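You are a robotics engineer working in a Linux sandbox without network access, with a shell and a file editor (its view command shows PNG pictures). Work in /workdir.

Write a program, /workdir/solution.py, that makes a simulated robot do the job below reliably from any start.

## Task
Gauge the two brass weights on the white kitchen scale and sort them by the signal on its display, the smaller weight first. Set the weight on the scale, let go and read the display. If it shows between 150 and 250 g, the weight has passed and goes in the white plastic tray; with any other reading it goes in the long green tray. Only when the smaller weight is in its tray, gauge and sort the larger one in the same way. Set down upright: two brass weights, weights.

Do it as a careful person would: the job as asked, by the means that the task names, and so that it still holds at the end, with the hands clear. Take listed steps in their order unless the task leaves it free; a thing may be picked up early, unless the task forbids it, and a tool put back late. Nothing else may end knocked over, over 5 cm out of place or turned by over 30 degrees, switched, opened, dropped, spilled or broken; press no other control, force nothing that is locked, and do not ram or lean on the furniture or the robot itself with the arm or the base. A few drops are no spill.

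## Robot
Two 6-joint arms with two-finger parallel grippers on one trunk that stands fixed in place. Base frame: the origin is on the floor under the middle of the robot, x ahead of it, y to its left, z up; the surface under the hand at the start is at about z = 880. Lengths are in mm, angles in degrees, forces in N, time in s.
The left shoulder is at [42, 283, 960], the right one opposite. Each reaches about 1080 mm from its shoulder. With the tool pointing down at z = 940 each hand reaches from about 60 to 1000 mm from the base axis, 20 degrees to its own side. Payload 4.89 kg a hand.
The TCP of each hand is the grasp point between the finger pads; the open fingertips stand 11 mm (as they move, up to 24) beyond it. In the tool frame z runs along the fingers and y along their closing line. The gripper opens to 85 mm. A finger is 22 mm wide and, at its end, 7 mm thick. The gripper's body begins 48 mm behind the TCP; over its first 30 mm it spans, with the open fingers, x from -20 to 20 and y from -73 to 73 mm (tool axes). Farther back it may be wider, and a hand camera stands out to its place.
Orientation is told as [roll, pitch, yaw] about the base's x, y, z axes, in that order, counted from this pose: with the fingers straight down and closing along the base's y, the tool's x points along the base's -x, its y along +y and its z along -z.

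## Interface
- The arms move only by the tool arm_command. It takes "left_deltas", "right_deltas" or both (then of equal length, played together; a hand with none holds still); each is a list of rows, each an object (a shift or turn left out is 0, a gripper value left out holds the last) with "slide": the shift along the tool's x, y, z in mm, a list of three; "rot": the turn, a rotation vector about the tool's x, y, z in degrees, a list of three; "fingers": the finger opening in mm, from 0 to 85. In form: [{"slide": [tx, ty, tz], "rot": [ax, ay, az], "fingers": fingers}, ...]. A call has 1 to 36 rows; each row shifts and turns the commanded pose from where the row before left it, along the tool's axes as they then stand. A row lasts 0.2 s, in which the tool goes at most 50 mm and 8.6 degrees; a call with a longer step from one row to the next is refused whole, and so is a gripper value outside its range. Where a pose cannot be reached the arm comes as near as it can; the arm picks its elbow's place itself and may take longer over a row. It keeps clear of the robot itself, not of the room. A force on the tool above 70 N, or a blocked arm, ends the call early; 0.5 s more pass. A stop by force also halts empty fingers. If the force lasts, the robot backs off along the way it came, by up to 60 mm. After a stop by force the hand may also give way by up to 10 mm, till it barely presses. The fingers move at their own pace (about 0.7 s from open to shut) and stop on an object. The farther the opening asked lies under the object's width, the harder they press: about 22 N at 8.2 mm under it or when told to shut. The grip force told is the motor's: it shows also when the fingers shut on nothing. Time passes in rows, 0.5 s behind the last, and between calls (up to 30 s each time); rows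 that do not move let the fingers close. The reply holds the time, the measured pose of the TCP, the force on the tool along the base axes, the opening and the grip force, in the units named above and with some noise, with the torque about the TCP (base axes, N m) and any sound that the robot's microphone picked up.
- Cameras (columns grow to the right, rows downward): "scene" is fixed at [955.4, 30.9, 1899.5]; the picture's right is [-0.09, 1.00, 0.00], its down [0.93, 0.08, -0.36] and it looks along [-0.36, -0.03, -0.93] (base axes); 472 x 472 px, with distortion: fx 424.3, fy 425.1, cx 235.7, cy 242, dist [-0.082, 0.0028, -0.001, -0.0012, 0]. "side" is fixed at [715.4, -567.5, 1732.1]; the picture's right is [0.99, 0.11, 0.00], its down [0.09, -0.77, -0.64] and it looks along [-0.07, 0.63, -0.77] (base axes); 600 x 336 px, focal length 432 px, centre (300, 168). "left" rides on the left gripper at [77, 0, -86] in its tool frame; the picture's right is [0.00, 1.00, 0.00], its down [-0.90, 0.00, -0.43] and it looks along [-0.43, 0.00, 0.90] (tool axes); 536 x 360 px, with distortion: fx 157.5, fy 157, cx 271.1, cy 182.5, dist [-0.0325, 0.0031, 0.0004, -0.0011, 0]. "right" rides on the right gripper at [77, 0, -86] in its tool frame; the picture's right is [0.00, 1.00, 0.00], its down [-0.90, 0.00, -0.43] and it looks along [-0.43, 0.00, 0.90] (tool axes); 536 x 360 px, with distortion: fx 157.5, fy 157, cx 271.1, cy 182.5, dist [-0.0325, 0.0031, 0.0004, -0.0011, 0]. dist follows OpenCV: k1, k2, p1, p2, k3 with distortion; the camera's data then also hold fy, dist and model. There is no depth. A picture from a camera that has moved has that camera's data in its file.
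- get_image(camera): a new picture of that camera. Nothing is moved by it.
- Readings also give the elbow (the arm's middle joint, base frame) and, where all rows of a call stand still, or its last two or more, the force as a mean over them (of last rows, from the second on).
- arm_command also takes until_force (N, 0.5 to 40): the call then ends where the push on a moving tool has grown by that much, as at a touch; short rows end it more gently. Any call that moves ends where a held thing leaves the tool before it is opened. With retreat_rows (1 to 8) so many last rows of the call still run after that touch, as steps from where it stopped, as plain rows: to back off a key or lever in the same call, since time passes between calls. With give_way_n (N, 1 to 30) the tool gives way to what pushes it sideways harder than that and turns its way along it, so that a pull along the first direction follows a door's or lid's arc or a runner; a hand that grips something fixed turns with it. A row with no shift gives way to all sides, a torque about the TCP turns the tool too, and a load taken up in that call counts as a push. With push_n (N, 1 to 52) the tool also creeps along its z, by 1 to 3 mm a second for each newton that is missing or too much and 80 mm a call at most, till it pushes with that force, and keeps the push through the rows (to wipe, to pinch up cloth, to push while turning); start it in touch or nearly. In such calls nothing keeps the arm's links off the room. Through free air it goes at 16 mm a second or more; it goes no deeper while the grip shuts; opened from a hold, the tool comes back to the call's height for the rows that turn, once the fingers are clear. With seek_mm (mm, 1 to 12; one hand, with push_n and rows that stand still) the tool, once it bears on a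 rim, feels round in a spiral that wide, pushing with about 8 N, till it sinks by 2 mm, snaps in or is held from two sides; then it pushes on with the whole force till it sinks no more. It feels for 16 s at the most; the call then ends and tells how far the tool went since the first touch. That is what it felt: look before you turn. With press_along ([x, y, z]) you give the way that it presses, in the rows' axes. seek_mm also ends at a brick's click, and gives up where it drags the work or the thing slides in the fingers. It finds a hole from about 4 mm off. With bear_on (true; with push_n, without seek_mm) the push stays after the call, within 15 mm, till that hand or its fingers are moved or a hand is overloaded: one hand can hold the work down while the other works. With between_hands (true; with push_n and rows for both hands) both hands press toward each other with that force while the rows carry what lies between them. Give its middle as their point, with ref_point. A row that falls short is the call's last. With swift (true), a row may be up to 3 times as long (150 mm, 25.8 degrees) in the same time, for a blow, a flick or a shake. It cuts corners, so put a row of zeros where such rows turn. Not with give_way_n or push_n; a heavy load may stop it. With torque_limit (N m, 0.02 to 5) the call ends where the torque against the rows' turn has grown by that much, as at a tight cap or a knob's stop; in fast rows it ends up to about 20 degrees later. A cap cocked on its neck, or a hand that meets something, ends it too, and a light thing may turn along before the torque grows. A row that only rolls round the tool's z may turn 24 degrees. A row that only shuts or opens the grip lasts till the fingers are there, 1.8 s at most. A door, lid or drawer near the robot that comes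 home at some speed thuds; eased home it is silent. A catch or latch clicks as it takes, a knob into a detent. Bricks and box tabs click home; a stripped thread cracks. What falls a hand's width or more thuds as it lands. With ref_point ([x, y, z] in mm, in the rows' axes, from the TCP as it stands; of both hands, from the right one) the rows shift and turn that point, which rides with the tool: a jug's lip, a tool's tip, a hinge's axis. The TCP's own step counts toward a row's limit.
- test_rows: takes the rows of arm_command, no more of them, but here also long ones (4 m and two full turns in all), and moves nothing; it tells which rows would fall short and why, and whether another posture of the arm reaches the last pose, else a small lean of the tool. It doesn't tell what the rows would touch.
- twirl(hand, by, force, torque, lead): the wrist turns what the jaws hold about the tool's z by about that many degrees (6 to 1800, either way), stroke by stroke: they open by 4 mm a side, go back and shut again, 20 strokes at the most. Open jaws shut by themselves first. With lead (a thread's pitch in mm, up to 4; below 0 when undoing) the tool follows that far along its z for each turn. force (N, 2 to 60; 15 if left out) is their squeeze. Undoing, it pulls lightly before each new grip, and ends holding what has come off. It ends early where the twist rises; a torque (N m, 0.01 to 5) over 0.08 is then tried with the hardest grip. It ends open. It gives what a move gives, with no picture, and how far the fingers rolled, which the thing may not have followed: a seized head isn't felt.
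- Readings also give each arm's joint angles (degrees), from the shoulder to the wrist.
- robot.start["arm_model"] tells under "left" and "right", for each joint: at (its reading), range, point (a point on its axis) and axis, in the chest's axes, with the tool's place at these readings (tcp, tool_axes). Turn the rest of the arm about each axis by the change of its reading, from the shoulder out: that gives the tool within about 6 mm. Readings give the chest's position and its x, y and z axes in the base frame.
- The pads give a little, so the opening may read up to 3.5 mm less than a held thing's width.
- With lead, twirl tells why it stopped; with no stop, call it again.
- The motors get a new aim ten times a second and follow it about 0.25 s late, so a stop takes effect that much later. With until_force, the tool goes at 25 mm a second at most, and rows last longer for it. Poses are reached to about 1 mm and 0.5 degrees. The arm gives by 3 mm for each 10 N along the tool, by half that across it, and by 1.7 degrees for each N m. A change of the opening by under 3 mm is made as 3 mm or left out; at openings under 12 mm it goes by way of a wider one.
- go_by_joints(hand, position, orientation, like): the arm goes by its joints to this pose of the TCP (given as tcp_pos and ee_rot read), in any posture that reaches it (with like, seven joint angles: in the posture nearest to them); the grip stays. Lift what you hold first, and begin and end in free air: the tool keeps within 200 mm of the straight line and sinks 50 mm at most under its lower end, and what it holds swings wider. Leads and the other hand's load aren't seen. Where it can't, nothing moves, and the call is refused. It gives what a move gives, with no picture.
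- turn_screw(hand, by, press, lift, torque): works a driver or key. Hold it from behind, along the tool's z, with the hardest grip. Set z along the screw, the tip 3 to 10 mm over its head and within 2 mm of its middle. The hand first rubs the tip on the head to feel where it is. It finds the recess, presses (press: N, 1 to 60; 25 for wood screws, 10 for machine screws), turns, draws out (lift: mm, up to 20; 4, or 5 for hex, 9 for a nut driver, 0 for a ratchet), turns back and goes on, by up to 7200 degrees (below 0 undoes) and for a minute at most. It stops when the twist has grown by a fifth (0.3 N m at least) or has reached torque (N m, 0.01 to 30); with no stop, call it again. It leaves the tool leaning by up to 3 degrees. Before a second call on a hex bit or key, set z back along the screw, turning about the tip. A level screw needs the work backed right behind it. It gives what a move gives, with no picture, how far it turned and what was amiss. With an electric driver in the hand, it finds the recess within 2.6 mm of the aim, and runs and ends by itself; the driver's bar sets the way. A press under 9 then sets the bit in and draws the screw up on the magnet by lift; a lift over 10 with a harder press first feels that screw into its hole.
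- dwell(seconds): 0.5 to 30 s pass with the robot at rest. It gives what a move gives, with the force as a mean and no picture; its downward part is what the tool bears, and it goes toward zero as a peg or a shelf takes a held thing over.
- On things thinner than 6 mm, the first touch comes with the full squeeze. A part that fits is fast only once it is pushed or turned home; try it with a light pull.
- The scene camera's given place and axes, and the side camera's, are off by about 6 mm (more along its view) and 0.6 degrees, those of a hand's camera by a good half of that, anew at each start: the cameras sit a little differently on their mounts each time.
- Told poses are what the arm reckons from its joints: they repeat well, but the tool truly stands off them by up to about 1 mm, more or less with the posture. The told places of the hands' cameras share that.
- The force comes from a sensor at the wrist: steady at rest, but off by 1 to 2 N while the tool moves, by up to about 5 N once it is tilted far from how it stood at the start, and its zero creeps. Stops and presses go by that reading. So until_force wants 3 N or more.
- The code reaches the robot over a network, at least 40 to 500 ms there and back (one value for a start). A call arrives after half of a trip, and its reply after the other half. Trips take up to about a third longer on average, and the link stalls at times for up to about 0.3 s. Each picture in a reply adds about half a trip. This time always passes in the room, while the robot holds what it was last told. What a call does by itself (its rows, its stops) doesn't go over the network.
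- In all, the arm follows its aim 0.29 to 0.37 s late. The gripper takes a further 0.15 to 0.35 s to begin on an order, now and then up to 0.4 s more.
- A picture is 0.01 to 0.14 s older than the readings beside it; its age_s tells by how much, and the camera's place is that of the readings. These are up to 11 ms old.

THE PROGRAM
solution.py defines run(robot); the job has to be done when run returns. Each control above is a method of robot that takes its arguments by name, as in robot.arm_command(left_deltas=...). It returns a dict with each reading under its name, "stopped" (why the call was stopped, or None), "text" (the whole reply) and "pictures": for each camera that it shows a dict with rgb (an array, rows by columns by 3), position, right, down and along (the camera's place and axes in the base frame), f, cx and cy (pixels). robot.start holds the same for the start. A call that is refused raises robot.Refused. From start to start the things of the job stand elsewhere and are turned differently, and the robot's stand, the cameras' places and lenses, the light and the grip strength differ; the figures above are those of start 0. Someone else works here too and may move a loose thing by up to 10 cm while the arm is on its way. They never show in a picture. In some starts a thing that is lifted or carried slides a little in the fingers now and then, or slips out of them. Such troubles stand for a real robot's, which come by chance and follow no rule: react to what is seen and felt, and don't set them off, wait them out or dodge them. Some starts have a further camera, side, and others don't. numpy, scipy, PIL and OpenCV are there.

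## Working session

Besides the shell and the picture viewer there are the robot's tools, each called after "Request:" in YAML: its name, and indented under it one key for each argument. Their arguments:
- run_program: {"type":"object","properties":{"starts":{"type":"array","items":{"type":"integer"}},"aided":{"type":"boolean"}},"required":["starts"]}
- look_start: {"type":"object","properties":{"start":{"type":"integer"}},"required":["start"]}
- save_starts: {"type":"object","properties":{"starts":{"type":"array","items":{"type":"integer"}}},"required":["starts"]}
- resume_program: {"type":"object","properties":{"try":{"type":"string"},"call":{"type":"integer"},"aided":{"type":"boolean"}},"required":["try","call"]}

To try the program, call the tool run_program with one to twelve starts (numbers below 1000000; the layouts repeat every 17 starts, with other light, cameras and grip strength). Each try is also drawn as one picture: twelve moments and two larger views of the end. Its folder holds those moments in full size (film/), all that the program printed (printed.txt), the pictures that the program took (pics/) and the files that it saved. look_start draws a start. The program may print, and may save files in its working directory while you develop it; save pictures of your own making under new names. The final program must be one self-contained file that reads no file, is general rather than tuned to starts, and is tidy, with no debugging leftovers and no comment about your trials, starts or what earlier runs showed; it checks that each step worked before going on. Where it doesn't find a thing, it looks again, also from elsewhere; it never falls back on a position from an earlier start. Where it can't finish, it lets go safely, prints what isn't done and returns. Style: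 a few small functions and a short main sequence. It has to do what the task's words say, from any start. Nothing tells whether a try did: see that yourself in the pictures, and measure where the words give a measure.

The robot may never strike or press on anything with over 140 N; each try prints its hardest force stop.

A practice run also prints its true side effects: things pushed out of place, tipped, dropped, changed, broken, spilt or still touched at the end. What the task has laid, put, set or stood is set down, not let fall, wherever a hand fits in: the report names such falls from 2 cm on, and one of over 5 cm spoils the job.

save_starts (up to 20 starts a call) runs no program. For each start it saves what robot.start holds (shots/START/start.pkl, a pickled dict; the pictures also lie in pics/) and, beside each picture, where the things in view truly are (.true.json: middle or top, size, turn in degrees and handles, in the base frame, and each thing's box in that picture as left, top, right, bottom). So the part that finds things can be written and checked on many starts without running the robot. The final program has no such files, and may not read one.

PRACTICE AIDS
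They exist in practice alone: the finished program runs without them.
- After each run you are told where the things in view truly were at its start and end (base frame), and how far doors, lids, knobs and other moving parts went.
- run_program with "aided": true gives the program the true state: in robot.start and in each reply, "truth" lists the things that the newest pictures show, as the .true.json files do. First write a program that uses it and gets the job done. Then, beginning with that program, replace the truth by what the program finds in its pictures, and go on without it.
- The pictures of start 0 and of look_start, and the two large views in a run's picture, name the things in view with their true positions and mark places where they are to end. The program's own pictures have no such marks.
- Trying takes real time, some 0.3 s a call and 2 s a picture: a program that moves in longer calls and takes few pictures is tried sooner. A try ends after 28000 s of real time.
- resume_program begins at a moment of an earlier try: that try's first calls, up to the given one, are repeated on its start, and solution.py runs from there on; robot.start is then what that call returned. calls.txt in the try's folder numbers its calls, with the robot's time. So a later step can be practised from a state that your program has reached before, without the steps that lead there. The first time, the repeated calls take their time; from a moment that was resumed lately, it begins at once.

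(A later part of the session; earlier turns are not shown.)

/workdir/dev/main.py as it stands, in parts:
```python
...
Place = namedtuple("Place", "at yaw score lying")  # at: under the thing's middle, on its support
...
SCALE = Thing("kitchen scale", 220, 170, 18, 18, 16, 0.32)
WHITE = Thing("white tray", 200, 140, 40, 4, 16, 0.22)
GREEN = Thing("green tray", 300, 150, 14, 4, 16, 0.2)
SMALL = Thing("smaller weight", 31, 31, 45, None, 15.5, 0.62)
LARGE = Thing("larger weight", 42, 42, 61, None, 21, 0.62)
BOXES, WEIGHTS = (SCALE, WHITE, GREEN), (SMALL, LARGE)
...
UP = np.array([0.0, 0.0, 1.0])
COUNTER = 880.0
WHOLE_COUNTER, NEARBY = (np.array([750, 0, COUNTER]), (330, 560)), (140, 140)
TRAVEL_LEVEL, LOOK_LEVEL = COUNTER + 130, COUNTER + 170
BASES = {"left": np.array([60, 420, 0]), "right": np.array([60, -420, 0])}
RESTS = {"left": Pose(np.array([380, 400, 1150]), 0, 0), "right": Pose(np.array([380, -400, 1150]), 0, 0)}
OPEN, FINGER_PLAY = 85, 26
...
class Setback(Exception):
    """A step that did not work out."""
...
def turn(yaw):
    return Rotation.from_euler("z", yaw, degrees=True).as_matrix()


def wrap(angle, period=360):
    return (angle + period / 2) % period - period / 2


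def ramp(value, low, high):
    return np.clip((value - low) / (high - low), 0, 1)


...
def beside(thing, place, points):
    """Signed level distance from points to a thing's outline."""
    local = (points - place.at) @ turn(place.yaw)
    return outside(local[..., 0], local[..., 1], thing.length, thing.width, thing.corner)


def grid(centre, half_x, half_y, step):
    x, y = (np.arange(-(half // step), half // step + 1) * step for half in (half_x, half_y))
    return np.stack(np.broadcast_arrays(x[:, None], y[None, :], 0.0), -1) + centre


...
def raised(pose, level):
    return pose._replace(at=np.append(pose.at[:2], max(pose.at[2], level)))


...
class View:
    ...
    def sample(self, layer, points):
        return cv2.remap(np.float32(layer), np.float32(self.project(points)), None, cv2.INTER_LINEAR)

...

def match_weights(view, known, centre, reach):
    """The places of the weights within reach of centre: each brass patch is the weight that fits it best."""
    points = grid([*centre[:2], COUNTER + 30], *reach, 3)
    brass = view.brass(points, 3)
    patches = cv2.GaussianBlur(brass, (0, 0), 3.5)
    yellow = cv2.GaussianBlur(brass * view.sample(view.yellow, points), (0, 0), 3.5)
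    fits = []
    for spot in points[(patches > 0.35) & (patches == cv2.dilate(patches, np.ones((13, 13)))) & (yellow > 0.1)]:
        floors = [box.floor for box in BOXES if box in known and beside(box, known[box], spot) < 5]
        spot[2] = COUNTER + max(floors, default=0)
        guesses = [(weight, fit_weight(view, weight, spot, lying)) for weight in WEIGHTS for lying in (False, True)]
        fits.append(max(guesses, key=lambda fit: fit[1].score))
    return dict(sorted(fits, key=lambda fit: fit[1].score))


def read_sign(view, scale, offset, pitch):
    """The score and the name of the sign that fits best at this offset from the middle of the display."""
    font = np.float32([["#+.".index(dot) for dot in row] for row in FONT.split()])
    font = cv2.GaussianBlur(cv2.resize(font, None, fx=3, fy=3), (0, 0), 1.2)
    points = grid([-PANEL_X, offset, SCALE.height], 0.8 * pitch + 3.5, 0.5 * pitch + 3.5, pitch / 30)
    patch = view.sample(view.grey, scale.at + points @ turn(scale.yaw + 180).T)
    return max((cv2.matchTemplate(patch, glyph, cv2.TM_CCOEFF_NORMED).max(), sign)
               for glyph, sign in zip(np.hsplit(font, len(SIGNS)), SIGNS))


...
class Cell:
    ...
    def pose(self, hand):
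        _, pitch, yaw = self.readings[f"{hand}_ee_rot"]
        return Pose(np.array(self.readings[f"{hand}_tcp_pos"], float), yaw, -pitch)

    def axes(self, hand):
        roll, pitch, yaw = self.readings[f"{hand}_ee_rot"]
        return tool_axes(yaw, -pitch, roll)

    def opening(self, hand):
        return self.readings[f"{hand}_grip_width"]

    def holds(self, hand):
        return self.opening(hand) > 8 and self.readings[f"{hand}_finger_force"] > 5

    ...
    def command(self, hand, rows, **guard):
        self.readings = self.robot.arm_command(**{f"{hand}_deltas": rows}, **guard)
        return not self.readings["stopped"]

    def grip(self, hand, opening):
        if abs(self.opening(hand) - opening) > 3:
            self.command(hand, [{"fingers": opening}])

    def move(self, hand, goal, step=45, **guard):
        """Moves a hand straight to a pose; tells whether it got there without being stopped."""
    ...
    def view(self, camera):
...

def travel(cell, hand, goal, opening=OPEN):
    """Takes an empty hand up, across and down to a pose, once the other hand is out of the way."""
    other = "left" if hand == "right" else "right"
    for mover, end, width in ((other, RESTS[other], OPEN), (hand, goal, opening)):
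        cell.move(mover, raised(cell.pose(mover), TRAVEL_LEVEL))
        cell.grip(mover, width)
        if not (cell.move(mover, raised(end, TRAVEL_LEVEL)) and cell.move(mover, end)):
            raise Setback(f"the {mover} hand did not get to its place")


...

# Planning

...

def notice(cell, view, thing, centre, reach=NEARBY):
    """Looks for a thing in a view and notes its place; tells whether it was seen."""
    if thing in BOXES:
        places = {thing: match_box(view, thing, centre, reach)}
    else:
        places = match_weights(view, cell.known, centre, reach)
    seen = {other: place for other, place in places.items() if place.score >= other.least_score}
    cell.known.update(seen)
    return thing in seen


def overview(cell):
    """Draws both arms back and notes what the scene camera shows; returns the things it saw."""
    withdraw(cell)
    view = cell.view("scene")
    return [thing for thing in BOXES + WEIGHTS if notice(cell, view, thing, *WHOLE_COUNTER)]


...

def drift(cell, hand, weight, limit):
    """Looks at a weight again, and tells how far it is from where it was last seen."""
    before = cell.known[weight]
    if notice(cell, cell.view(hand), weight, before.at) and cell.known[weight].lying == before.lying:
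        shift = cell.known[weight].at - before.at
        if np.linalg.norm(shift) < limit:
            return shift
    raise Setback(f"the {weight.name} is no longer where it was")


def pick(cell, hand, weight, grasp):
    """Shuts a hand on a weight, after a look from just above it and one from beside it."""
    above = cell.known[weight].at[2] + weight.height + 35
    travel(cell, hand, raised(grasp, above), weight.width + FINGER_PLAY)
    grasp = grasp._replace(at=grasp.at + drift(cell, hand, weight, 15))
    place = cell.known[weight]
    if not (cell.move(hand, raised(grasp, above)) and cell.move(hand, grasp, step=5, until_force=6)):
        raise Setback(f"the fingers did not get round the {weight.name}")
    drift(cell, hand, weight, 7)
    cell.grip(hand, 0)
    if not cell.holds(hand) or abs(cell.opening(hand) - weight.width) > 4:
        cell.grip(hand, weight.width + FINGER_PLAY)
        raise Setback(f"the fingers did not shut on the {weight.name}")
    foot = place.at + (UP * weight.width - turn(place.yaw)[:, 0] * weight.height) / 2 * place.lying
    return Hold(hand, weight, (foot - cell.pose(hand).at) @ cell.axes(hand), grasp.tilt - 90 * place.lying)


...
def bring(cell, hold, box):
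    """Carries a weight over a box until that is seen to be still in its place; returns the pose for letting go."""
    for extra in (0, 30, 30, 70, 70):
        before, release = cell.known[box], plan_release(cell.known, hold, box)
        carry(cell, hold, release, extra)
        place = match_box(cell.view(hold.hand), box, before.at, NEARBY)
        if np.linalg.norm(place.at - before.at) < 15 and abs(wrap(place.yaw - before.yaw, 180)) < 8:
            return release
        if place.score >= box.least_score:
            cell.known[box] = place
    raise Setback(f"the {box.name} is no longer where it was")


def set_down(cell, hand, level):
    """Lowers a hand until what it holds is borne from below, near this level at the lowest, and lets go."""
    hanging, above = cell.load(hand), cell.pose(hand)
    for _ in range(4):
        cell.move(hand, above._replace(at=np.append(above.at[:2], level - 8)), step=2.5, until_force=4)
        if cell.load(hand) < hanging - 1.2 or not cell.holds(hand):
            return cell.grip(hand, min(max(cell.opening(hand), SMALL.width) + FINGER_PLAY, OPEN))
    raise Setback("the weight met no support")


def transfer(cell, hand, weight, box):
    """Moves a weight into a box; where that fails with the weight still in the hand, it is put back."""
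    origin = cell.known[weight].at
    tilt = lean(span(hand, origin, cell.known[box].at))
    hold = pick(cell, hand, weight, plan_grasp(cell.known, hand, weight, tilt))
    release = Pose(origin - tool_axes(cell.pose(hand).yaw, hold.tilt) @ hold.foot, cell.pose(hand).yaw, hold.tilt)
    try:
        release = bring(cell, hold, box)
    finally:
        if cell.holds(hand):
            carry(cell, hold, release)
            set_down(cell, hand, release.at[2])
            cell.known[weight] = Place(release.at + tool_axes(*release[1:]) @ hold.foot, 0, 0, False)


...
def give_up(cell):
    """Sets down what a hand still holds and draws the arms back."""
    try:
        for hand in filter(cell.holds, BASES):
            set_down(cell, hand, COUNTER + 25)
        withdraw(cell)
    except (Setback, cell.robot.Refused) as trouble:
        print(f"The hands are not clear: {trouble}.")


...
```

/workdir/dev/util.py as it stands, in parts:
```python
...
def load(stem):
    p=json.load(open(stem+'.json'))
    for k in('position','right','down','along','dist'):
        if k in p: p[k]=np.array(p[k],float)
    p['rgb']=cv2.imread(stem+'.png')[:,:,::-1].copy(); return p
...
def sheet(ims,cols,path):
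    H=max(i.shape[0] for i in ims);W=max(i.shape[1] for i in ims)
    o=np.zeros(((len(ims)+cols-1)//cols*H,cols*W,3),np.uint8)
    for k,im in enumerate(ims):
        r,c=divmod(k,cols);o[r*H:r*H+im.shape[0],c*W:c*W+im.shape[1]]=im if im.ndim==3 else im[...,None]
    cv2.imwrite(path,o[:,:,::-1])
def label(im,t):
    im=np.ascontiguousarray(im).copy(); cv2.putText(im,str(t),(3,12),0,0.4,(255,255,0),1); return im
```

View /workdir/dev/m1.png

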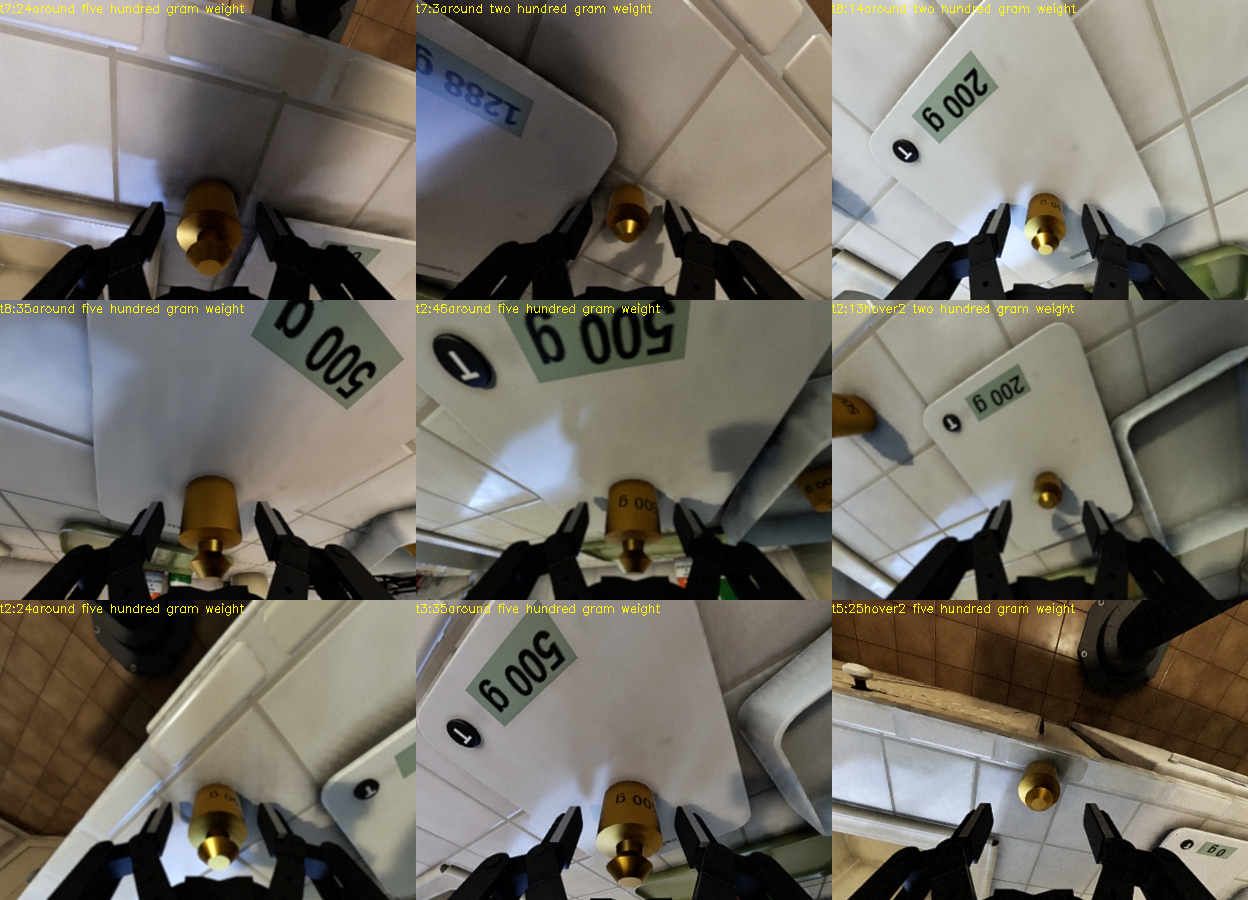

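```bash
cd /workdir; python - <<'EOF'
s=open('dev/main.py').read()
def rep(a,b):
    global s
    assert s.count(a)==1,(s.count(a),a); s=s.replace(a,b)
a=s.index("def match_weights"); b=s.index("def read_sign")
s=s[:a]+'''def match_weights(view, known, centre, reach):
    """The places of the weights within reach of centre: each brass patch is the weight that fits it best."""
    points = grid([*centre[:2], COUNTER + 30], *reach, 3)
    brass = view.brass(points, 3)
    patches, yellow = (cv2.GaussianBlur(brass * layer, (0, 0), 3.5) for layer in (1, view.sample(view.yellow, points)))
    middles = (patches > 0.35) & (patches == cv2.dilate(patches, np.ones((13, 13)))) & (yellow > -0.08)
    fits = []
    for spot, hue in zip(points[middles], yellow[middles]):
        floors = [box.floor for box in BOXES if box in known and beside(box, known[box], spot) < 5]
        spot[2] = COUNTER + max(floors, default=0)
        for weight, place in [max(((weight, fit_weight(view, weight, spot, lying)) for weight in WEIGHTS
                                   for lying in (False, True)), key=lambda fit: fit[1].score)]:
            fits.append((weight, place._replace(score=place.score - 0.1 * ramp(hue, 0.2, 0))))
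    return dict(sorted(fits, key=lambda fit: fit[1].score))


'''+s[b:]
rep('''        for weight, place in [max(((weight, fit_weight(view, weight, spot, lying)) for weight in WEIGHTS
                                   for lying in (False, True)), key=lambda fit: fit[1].score)]:
            fits.append((weight, place._replace(score=place.score - 0.1 * ramp(hue, 0.2, 0))))
''','''        guesses = [(weight, fit_weight(view, weight, spot, lying)) for weight in WEIGHTS for lying in (False, True)]
        weight, place = max(guesses, key=lambda fit: fit[1].score)
        fits.append((weight, place._replace(score=place.score - 0.1 * ramp(hue, 0.2, 0))))
''')
rep("None, 15.5, 0.62","None, 15.5, 0.65"); rep("None, 21, 0.62","None, 21, 0.65")
rep("(np.array([750, 0, COUNTER]), (330, 560))","(np.array([720, 0, COUNTER]), (310, 560))")
a=s.index("def travel("); b=s.index("# Planning")
s=s[:a]+'''def fly(cell, hand, goal, opening=OPEN):
    """Takes an empty hand up, across and down to a pose."""
    cell.move(hand, raised(cell.pose(hand), TRAVEL_LEVEL))
    cell.grip(hand, opening)
    if not (cell.move(hand, raised(goal, TRAVEL_LEVEL)) and cell.move(hand, goal)):
        raise Setback(f"the {hand} hand did not get to its place")


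def withdraw(cell, but=None):
    for hand in RESTS:
        if hand != but:
            fly(cell, hand, RESTS[hand])


def travel(cell, hand, goal, opening=OPEN):
    withdraw(cell, but=hand)
    fly(cell, hand, goal, opening)


'''+s[b:]
a=s.index("def drift("); b=s.index("def pick(")
s=s[:a]+'''def drift(cell, hand, weight, limit):
    """Looks at a weight again, and tells how far it is from where it was last seen."""
    before = cell.known[weight]
    now = fit_weight(cell.view(hand), weight, before.at, before.lying)
    if now.score < 0.55 or np.linalg.norm(now.at - before.at) > limit:
        raise Setback(f"the {weight.name} is no longer where it was")
    cell.known[weight] = before._replace(at=now.at)
    return now.at - before.at


'''+s[b:]
rep('''def set_down(cell, hand, level):''','''def set_down(cell, hand, level, opening):''')
rep('''cell.grip(hand, min(max(cell.opening(hand), SMALL.width) + FINGER_PLAY, OPEN))''','''cell.grip(hand, opening)''')
rep('''set_down(cell, hand, release.at[2])''','''set_down(cell, hand, release.at[2], weight.width + FINGER_PLAY)''')
rep('''set_down(cell, hand, COUNTER + 25)''','''set_down(cell, hand, COUNTER + 25, LARGE.width + FINGER_PLAY)''')
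open('dev/main.py','w').write(s)
EOF
cat > dev/wrap.py <<'EOF'


# ---- development wrapper ----
import pickle, time
_NAME = {SMALL: 'two hundred gram weight', LARGE: 'five hundred gram weight'}
def _true(T):
    K = {}
    if 'kitchen scale pan top' in T:
        t = T['kitchen scale pan top']; yaw = t['yaw'] + 90; K[SCALE] = Place(np.array([*t['top'][:2], 880.]) - turn(yaw)[:, 0] * 18, yaw, 1, False)
    for b, n in ((WHITE, 'tablet tub top'), (GREEN, 'sponge dish top')):
        if n in T: K[b] = Place(np.array([*T[n]['top'][:2], 880.]), T[n]['yaw'], 1, False)
    for w, n in _NAME.items():
        if n in T: K[w] = Place(np.array([*T[n]['centre'][:2], T[n]['foot_top_z'][0]]), 0, 1, T[n]['tilt'] > 45)
    return K
class _Spy:
    def __init__(s, robot):
        s.r = robot; s.Refused = robot.Refused; s.start = robot.start; s.T = {}; s.log = []; s.now = robot.start; s.lines = []; s.note(robot.start)
    def note(s, rep):
        for t in rep.get('truth') or []: s.T[t['name'] + ('' if 'centre' in t else ' top')] = t
        if 'left_tcp_pos' in rep: s.now = rep
        return rep
    def say(s, *a): s.lines.append(f"{s.now['time_s']:.0f} " + ' '.join(map(str, a)))
    def arm_command(s, **k):
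        rep = s.note(s.r.arm_command(**k)); h = 'left' if 'left_deltas' in k else 'right'
        s.say('arm', h, len(k[h + '_deltas']), rep[h + '_tcp_pos'], rep[h + '_ee_rot'], 'F', rep[h + '_wrist_force'], 'w', rep[h + '_grip_width'], rep[h + '_finger_force'], rep['stopped'] or '')
        return rep
    def dwell(s, **k):
        rep = s.note(s.r.dwell(**k)); s.say('dwell', [(rep[h + '_wrist_force'][2], rep[h + '_grip_width']) for h in BASES]); return rep
    def get_image(s, camera):
        import sys
        rep = s.note(s.r.get_image(camera=camera)); tag = sys._getframe(2).f_code.co_name
        s.log.append(dict(tag=tag, cam=camera, pic=rep['pictures'][camera], truth=pickle.loads(pickle.dumps(s.T)), now={k: v for k, v in s.now.items() if k not in ('pictures', 'truth', 'text')}))
        s.say('pic', len(s.log) - 1, camera, tag); return rep
_spy = None
def _tell(kind, thing, p):
    K = _true(_spy.T); e = ''
    if thing in K: e = f"err {(p.at - K[thing].at).round().tolist()} {wrap(p.yaw - K[thing].yaw, 360 if thing is SCALE else 180) if thing in BOXES else K[thing].lying}"
    _spy.say('  see', kind, thing.name, p.at.round().tolist(), p.yaw, f"{p.score:.2f}", 'LYING' if p.lying else '', e)
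_mb, _mw, _fw, _rd, _run = match_box, match_weights, fit_weight, read_display, run
def match_box(view, box, *a):
    p = _mb(view, box, *a); _tell('box', box, p); return p
def match_weights(*a):
    r = _mw(*a)
    for w, p in r.items(): _tell('weight', w, p)
    return r
def fit_weight(view, w, *a):
    import sys
    p = _fw(view, w, *a)
    if sys._getframe(1).f_code.co_name == 'drift': _tell('drift', w, p)
    return p
def read_display(*a):
    r = _rd(*a); _spy.say('  read', r); return r
def run(robot):
    global _spy
    _spy = _Spy(robot)
    try: _run(_spy)
    finally:
        pickle.dump(_spy.log, open('log.pkl', 'wb')); open('trace.txt', 'w').write('\n'.join(_spy.lines) + '\n')
EOF
cat dev/main.py dev/wrap.py > solution.py; python -c "import solution"
```

```text
(no output)
```

Request:
run_program:
  starts: [0]
  aided: true

```text
start 0: the program ran to its end; ended at 82 s after 44 calls; force stops 0; side effects: weight is still touched; picture: runs/010_start0/film.png
truly, at the start (base frame, mm): two hundred gram weight middle [576.0, 70.0, 903.0], turned 168.0 degrees; kitchen scale pan top [688.0, -66.0, 898.0], turned -90.0 degrees; tablet tub top [737.0, 233.0, 884.0], turned -9.0 degrees; five hundred gram weight middle [545.0, -237.0, 911.0], turned 84.0 degrees; sponge dish top [925.0, -26.0, 884.0], turned -90.0 degrees; kitchen scale tare button middle [584.0, -121.0, 899.0], slid to -0.0 (shut 0.0, open 2.0); kitchen scale middle [670.0, -66.0, 889.0], turned -90.0 degrees; tablet tub middle [737.0, 233.0, 900.0], turned -9.0 degrees
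truly, at the end (base frame, mm): two hundred gram weight middle [689.0, -63.0, 921.0], turned 154.0 degrees; kitchen scale pan top [688.0, -66.0, 898.0], turned -90.0 degrees; tablet tub top [737.0, 233.0, 884.0], turned -9.0 degrees; five hundred gram weight middle [545.0, -237.0, 911.0], turned 84.0 degrees; sponge dish top [925.0, -26.0, 884.0], turned -90.0 degrees; kitchen scale middle [670.0, -66.0, 889.0], turned -90.0 degrees; kitchen scale tare button middle [584.0, -121.0, 899.0], slid to -0.0 (shut 0.0, open 2.0); sponge dish middle [925.0, -26.0, 887.0], turned -90.0 degrees; tablet tub middle [737.0, 233.0, 900.0], turned -9.0 degrees; washing-up liquid middle [1065.0, 29.0, 965.0], turned -100.0 degrees; soap dispenser middle [1080.0, -41.0, 938.0], turned -90.0 degrees; soap dispenser pump middle [1080.0, -31.0, 1018.0], slid to -0.0 (shut 0.0, open 13.0); pastry spatula middle [1010.0, 187.0, 1022.0], turned -110.0 degrees; tasting spoon middle [985.0, 237.0, 1027.0], turned 160.0 degrees; utensil crock middle [1020.0, 224.0, 962.0], turned -105.0 degrees
truly, parts that move: kitchen scale tare button slides from 0 (shut) to 2 (open) mm: -0 at the start, -0 to -0 on the way, -0 at the end; soap dispenser pump slides from 0 (shut) to 13 (open) mm: -0 at the start, -0 to -0 on the way, -0 at the end
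Setback: the weight met no support.
Not done: sorting the smaller weight and sorting the larger weight; the weight met no support.
The hands are not clear: the weight met no support.
```

```bash
cd /workdir; cat runs/010_start0/trace.txt | cut -c1-260
```

```text
2 arm left 6 [379.2, 400.0, 1150.2] [-0.2, -0.1, 0.0] F [-0.1, -0.4, 0.4] w 85.2 0.1 
4 arm right 5 [379.8, -399.5, 1149.2] [0.1, -0.2, 0.0] F [-0.2, -0.2, -0.2] w 85.2 0.0 
4 pic 0 scene overview
4   see box kitchen scale [660.0, -62.0, 880.0] 0.0 0.50  err [-10.0, 4.0, 0.0] 0.0
4   see box white tray [730.0, 232.0, 880.0] 170.0 0.54  err [-7.0, -0.0, 0.0] -1.0
4   see box green tray [920.0, -22.0, 880.0] 90.0 0.55  err [-5.0, 4.0, 0.0] 0.0
4   see weight smaller weight [568.0, 73.0, 880.0] 0 0.89  err [-8.0, 3.0, 0.0] False
4   see weight larger weight [534.0, -233.0, 880.0] 0 0.87  err [-11.0, 4.0, 0.0] False
4   see weight smaller weight [568.0, 73.0, 880.0] 0 0.89  err [-8.0, 3.0, 0.0] False
4   see weight larger weight [534.0, -233.0, 880.0] 0 0.87  err [-11.0, 4.0, 0.0] False
13 arm right 11 [623.9, -2.6, 1048.8] [-0.1, -11.7, 30.9] F [-0.3, -0.3, -0.5] w 85.2 0.1 
13 pic 1 right find
13   see box kitchen scale [670.0, -65.0, 880.0] 0.0 0.57  err [0.0, 1.0, 0.0] 0.0
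17 arm right 11 [379.2, -400.1, 1149.3] [0.3, -0.2, 0.0] F [0.3, 0.4, 0.0] w 85.2 0.1 
20 arm left 10 [711.8, 165.1, 1049.9] [0.0, -11.9, -15.5] F [-0.5, 1.4, -0.5] w 85.2 0.0 
20 pic 2 left find
20   see box white tray [735.0, 230.0, 880.0] 170.0 0.27  err [-2.0, -3.0, 0.0] -1.0
23 arm left 10 [380.1, 400.3, 1149.5] [-0.1, -0.3, -0.1] F [0.6, 0.3, -0.1] w 85.2 0.0 
27 arm right 15 [865.9, 28.9, 1050.3] [-0.1, -26.2, 24.6] F [-0.6, -0.5, -0.9] w 85.2 0.1 
27 pic 3 right find
27   see box green tray [930.0, -22.0, 880.0] 90.0 0.45  err [5.0, 4.0, 0.0] 0.0
30 arm right 8 [519.3, 121.3, 1051.0] [-0.3, -12.3, 44.4] F [-0.3, -0.1, -0.6] w 85.2 0.1 
31 arm right 1 [519.6, 123.6, 1049.8] [0.2, -11.8, 44.3] F [0.0, -0.1, -0.4] w 85.2 0.1 
31 pic 4 right find
31   see box kitchen scale [772.0, -192.0, 880.0] -142.5 0.20  err [102.0, -126.0, 0.0] -142.5
31   see weight smaller weight [575.0, 71.0, 880.0] 0 0.93  err [-1.0, 1.0, 0.0] False
34 arm right 1 [519.6, 123.6, 1049.9] [0.2, -11.8, 44.4] F [-0.1, -0.1, -0.5] w 57.4 0.1 
36 arm right 2 [574.2, 71.4, 1010.0] [0.5, -0.2, 43.3] F [0.1, 0.7, 0.2] w 57.4 0.1 
37 arm right 2 [575.3, 70.0, 959.8] [-0.2, 0.3, 43.8] F [-0.2, -0.2, 0.5] w 57.4 0.0 
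37 pic 5 right drift
37   see drift smaller weight [575.0, 69.0, 880.0] 0 0.93  err [-1.0, -1.0, 0.0] False
40 arm right 11 [574.6, 70.1, 909.1] [-0.1, -0.1, 43.4] F [0.2, 0.1, 0.3] w 57.4 0.2 
40 pic 6 right drift
40   see drift smaller weight [574.0, 69.0, 880.0] 0 0.90  err [-2.0, -1.0, 0.0] False
42 arm right 1 [574.3, 70.0, 909.2] [-0.1, -0.1, 43.4] F [0.1, -0.3, 0.7] w 30.4 21.4 
44 arm right 5 [574.3, 69.7, 971.6] [-0.1, -0.1, 43.4] F [-0.1, -0.1, -2.2] w 30.4 21.4 
47 arm right 8 [688.0, -64.5, 972.9] [0.0, 0.1, 29.7] F [-0.1, -0.1, -2.1] w 30.4 21.5 
48 dwell [(0.2, 85.2), (-1.6, 30.4)]
48 pic 7 right bring
48   see box kitchen scale [670.0, -65.0, 880.0] 0.0 0.56  err [0.0, 1.0, 0.0] 0.0
51 dwell [(0.3, 85.2), (-1.6, 30.4)]
53 dwell [(0.4, 85.2), (-1.4, 30.4)]
58 arm right 22 [688.5, -63.7, 927.1] [0.0, 0.1, 29.7] F [-0.1, -0.1, -1.8] w 30.4 21.6 stopped in row 22 (right hand): the force on the tool changed by as much as was asked; the commanded pose now lies on the row's line, as far along as the tool got
60 dwell [(0.6, 85.2), (-1.2, 30.4)]
61 arm right 4 [688.5, -63.7, 927.3] [0.0, 0.1, 29.7] F [0.1, -0.4, -1.4] w 30.4 21.4 stopped in row 3 (right hand): the force on the tool changed by as much as was asked; the commanded pose now lies on the row's line, as far along as the tool got
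63 dwell [(0.6, 85.2), (-1.0, 30.4)]
64 arm right 4 [687.6, -63.5, 926.9] [0.0, 0.1, 29.7] F [-0.2, 0.0, -1.8] w 30.4 22.4 stopped in row 3 (right hand): the force on the tool changed by as much as was asked; the commanded pose now lies on the row's line, as far along as the tool got
66 dwell [(0.4, 85.2), (-1.9, 30.4)]
67 arm right 4 [687.8, -63.5, 926.9] [0.0, 0.1, 29.7] F [0.0, 0.2, -1.5] w 30.4 21.6 stopped in row 3 (right hand): the force on the tool changed by as much as was asked; the commanded pose now lies on the row's line, as far along as the tool got
69 dwell [(0.6, 85.2), (-1.3, 30.4)]
70 dwell [(0.4, 85.2), (-1.2, 30.4)]
72 arm right 12 [687.8, -63.5, 927.0] [0.0, 0.1, 29.7] F [0.1, 0.0, -1.9] w 30.4 21.9 stopped in row 3 (right hand): the force on the tool changed by as much as was asked; the commanded pose now lies on the row's line, as far along as the tool got
73 dwell [(0.2, 85.2), (-1.0, 30.4)]
74 arm right 12 [687.9, -63.5, 926.9] [0.0, 0.1, 29.7] F [0.1, 0.0, -2.0] w 30.4 21.8 stopped in row 3 (right hand): the force on the tool changed by as much as was asked; the commanded pose now lies on the row's line, as far along as the tool got
76 dwell [(0.3, 85.2), (-1.1, 30.4)]
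77 arm right 12 [687.9, -63.5, 926.9] [0.0, 0.1, 29.7] F [-0.2, -0.2, -1.7] w 30.4 21.6 stopped in row 3 (right hand): the force on the tool changed by as much as was asked; the commanded pose now lies on the row's line, as far along as the tool got
79 dwell [(0.4, 85.2), (-0.7, 30.4)]
80 arm right 12 [687.9, -63.5, 926.9] [0.0, 0.1, 29.7] F [-0.2, -0.4, -1.6] w 30.4 21.9 stopped in row 3 (right hand): the force on the tool changed by as much as was asked; the commanded pose now lies on the row's line, as far along as the tool got
82 dwell [(0.4, 85.2), (-0.8, 30.4)]
```

```bash
cd /workdir; cat > dev/show.py <<'EOF'
import sys; sys.path.insert(0,'dev')
from util import *
L=pickle.load(open(f'runs/{sys.argv[1]}/log.pkl','rb')); ks=list(map(int,sys.argv[2:]))
sheet([label(L[k]['pic']['rgb'],f"{k} {L[k]['cam']} {L[k]['tag']}") for k in ks],2 if len(ks)<5 else 3,'dev/m1.png')
EOF
python dev/show.py 010_start0 1 2 3 4
```

```text
(no output)
```

View /workdir/dev/m1.png

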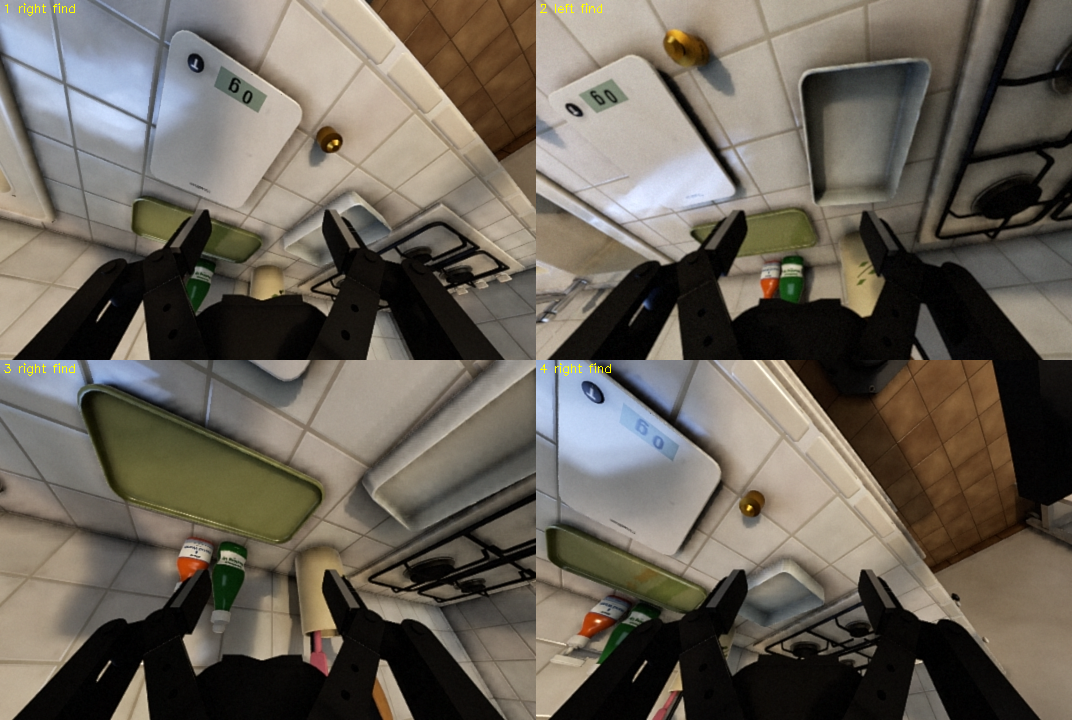

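```bash
cd /workdir; cat > dev/ed.py <<'EOF'
s=open('dev/main.py').read()
def rep(a,b):
    global s
    assert s.count(a)==1,(s.count(a),a); s=s.replace(a,b)
def span(a,b,new):
    global s
    i=s.index(a); j=s.index(b,i); s=s[:i]+new+s[j:]
def save(): open('dev/main.py','w').write(s)
EOF
python - <<'EOF'
import sys; sys.path.insert(0,'dev')
from ed import *
span("def notice(","def overview(",'''def agree(place, other, slack):
    return np.linalg.norm(place.at - other.at) < slack and abs(wrap(place.yaw - other.yaw, 180)) < 8


def notice(cell, view, thing, centre, reach=NEARBY):
    """Looks for a thing in a view and notes its place. A faint box counts if it is where it was seen before."""
    if thing in WEIGHTS:
        places = match_weights(view, cell.known, centre, reach)
        seen = {weight: place for weight, place in places.items() if place.score >= weight.least_score}
    else:
        place = match_box(view, thing, centre, reach)
        again = thing in cell.known and agree(place, cell.known[thing], 30)
        seen = {thing: place} if place.score >= thing.least_score / (2 if again else 1) else {}
    cell.known.update(seen)
    return thing in seen


''')
rep('''        place = match_box(cell.view(hold.hand), box, before.at, NEARBY)
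        if np.linalg.norm(place.at - before.at) < 15 and abs(wrap(place.yaw - before.yaw, 180)) < 8:
            return release
        if place.score >= box.least_score:
            cell.known[box] = place
''','''        if notice(cell, cell.view(hold.hand), box, before.at) and agree(cell.known[box], before, 15):
            return release
''')
span("def set_down(","def transfer(",'''def set_down(cell, hand, level, opening):
    """Lowers a hand to a touch, near this level at the lowest, and lets go once the load is borne from below."""
    hanging, above = cell.load(hand), cell.pose(hand)
    for _ in range(4):
        cell.move(hand, above._replace(at=np.append(above.at[:2], level - 8)), step=2.5, until_force=4)
        cell.command(hand, [{"slide": (-1.5 * UP @ cell.axes(hand)).tolist()}])
        if cell.load(hand) < hanging - 1.2 or not cell.holds(hand):
            return cell.grip(hand, opening)
    raise Setback("the weight met no support")


''')
save()
EOF
cat dev/main.py dev/wrap.py > solution.py
```

```text
(no output)
```

Request:
run_program:
  starts: [0,2]
  aided: true

```text
start 0: the program ran to its end; ended at 233 s after 134 calls; force stops 0; side effects: none; picture: runs/011_start0/film.png
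truly, at the start (base frame, mm): two hundred gram weight middle [576.0, 70.0, 903.0], turned 168.0 degrees; kitchen scale pan top [688.0, -66.0, 898.0], turned -90.0 degrees; tablet tub top [737.0, 233.0, 884.0], turned -9.0 degrees; five hundred gram weight middle [545.0, -237.0, 911.0], turned 84.0 degrees; sponge dish top [925.0, -26.0, 884.0], turned -90.0 degrees; kitchen scale tare button middle [584.0, -121.0, 899.0], slid to -0.0 (shut 0.0, open 2.0); kitchen scale middle [670.0, -66.0, 889.0], turned -90.0 degrees; tablet tub middle [737.0, 233.0, 900.0], turned -9.0 degrees
truly, at the end (base frame, mm): two hundred gram weight middle [736.0, 230.0, 907.0], turned 174.0 degrees; kitchen scale pan top [688.0, -66.0, 898.0], turned -90.0 degrees; tablet tub top [737.0, 233.0, 884.0], turned -9.0 degrees; five hundred gram weight middle [931.0, -27.0, 915.0], turned 86.0 degrees; sponge dish top [925.0, -26.0, 884.0], turned -90.0 degrees; dishwasher power button middle [426.0, 276.0, 795.0], slid to -0.0 (shut 0.0, open 3.0); kitchen scale tare button middle [584.0, -121.0, 899.0], slid to -0.0 (shut 0.0, open 2.0)
truly, parts that move: kitchen scale tare button slides from 0 (shut) to 2 (open) mm: -0 at the start, -0 to -0 on the way, -0 at the end; soap dispenser pump slides from 0 (shut) to 13 (open) mm: -0 at the start, -0 to -0 on the way, -0 at the end; dishwasher start button slides from 0 (shut) to 3 (open) mm: -0 at the start, -0 to -0 on the way, -0 at the end; dishwasher power button slides from 0 (shut) to 3 (open) mm: -0 at the start, -0 to -0 on the way, -0 at the end
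The smaller weight read 200 g and stands in the white tray.
Setback: the larger weight is no longer where it was.
The larger weight read 500 g and stands in the green tray.

start 2: the program ran to its end; ended at 197 s after 132 calls; force stops 0; side effects: none; picture: runs/011_start2/film.png
truly, at the start (base frame, mm): two hundred gram weight middle [578.0, 375.0, 903.0], turned -41.0 degrees; kitchen scale pan top [738.0, 69.0, 898.0], turned -90.0 degrees; tablet tub top [749.0, 243.0, 884.0], turned -2.0 degrees; five hundred gram weight middle [573.0, -86.0, 911.0], turned -161.0 degrees; sponge dish top [986.0, 51.0, 884.0], turned 86.0 degrees; tablet tub middle [749.0, 243.0, 900.0], turned -2.0 degrees; kitchen scale tare button middle [634.0, 14.0, 899.0], slid to -0.0 (shut 0.0, open 2.0); kitchen scale middle [720.0, 69.0, 889.0], turned -90.0 degrees
truly, at the end (base frame, mm): two hundred gram weight middle [746.0, 236.0, 907.0], turned -44.0 degrees; kitchen scale pan top [738.0, 69.0, 898.0], turned -90.0 degrees; tablet tub top [749.0, 243.0, 884.0], turned -2.0 degrees; five hundred gram weight middle [958.0, 52.0, 915.0], turned -139.0 degrees; sponge dish top [986.0, 51.0, 884.0], turned 86.0 degrees; dishwasher power button middle [476.0, 326.0, 795.0], slid to -0.0 (shut 0.0, open 3.0)
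truly, parts that move: kitchen scale tare button slides from 0 (shut) to 2 (open) mm: -0 at the start, -0 to -0 on the way, -0 at the end; soap dispenser pump slides from 0 (shut) to 13 (open) mm: -0 at the start, -0 to -0 on the way, -0 at the end; dishwasher power button slides from 0 (shut) to 3 (open) mm: -0 at the start, -0 to -0 on the way, -0 at the end; dishwasher start button slides from 0 (shut) to 3 (open) mm: -0 at the start, -0 to -0 on the way, -0 at the end
Setback: the smaller weight is no longer where it was.
The smaller weight read 200 g and stands in the white tray.
The larger weight read 500 g and stands in the green tray.
```

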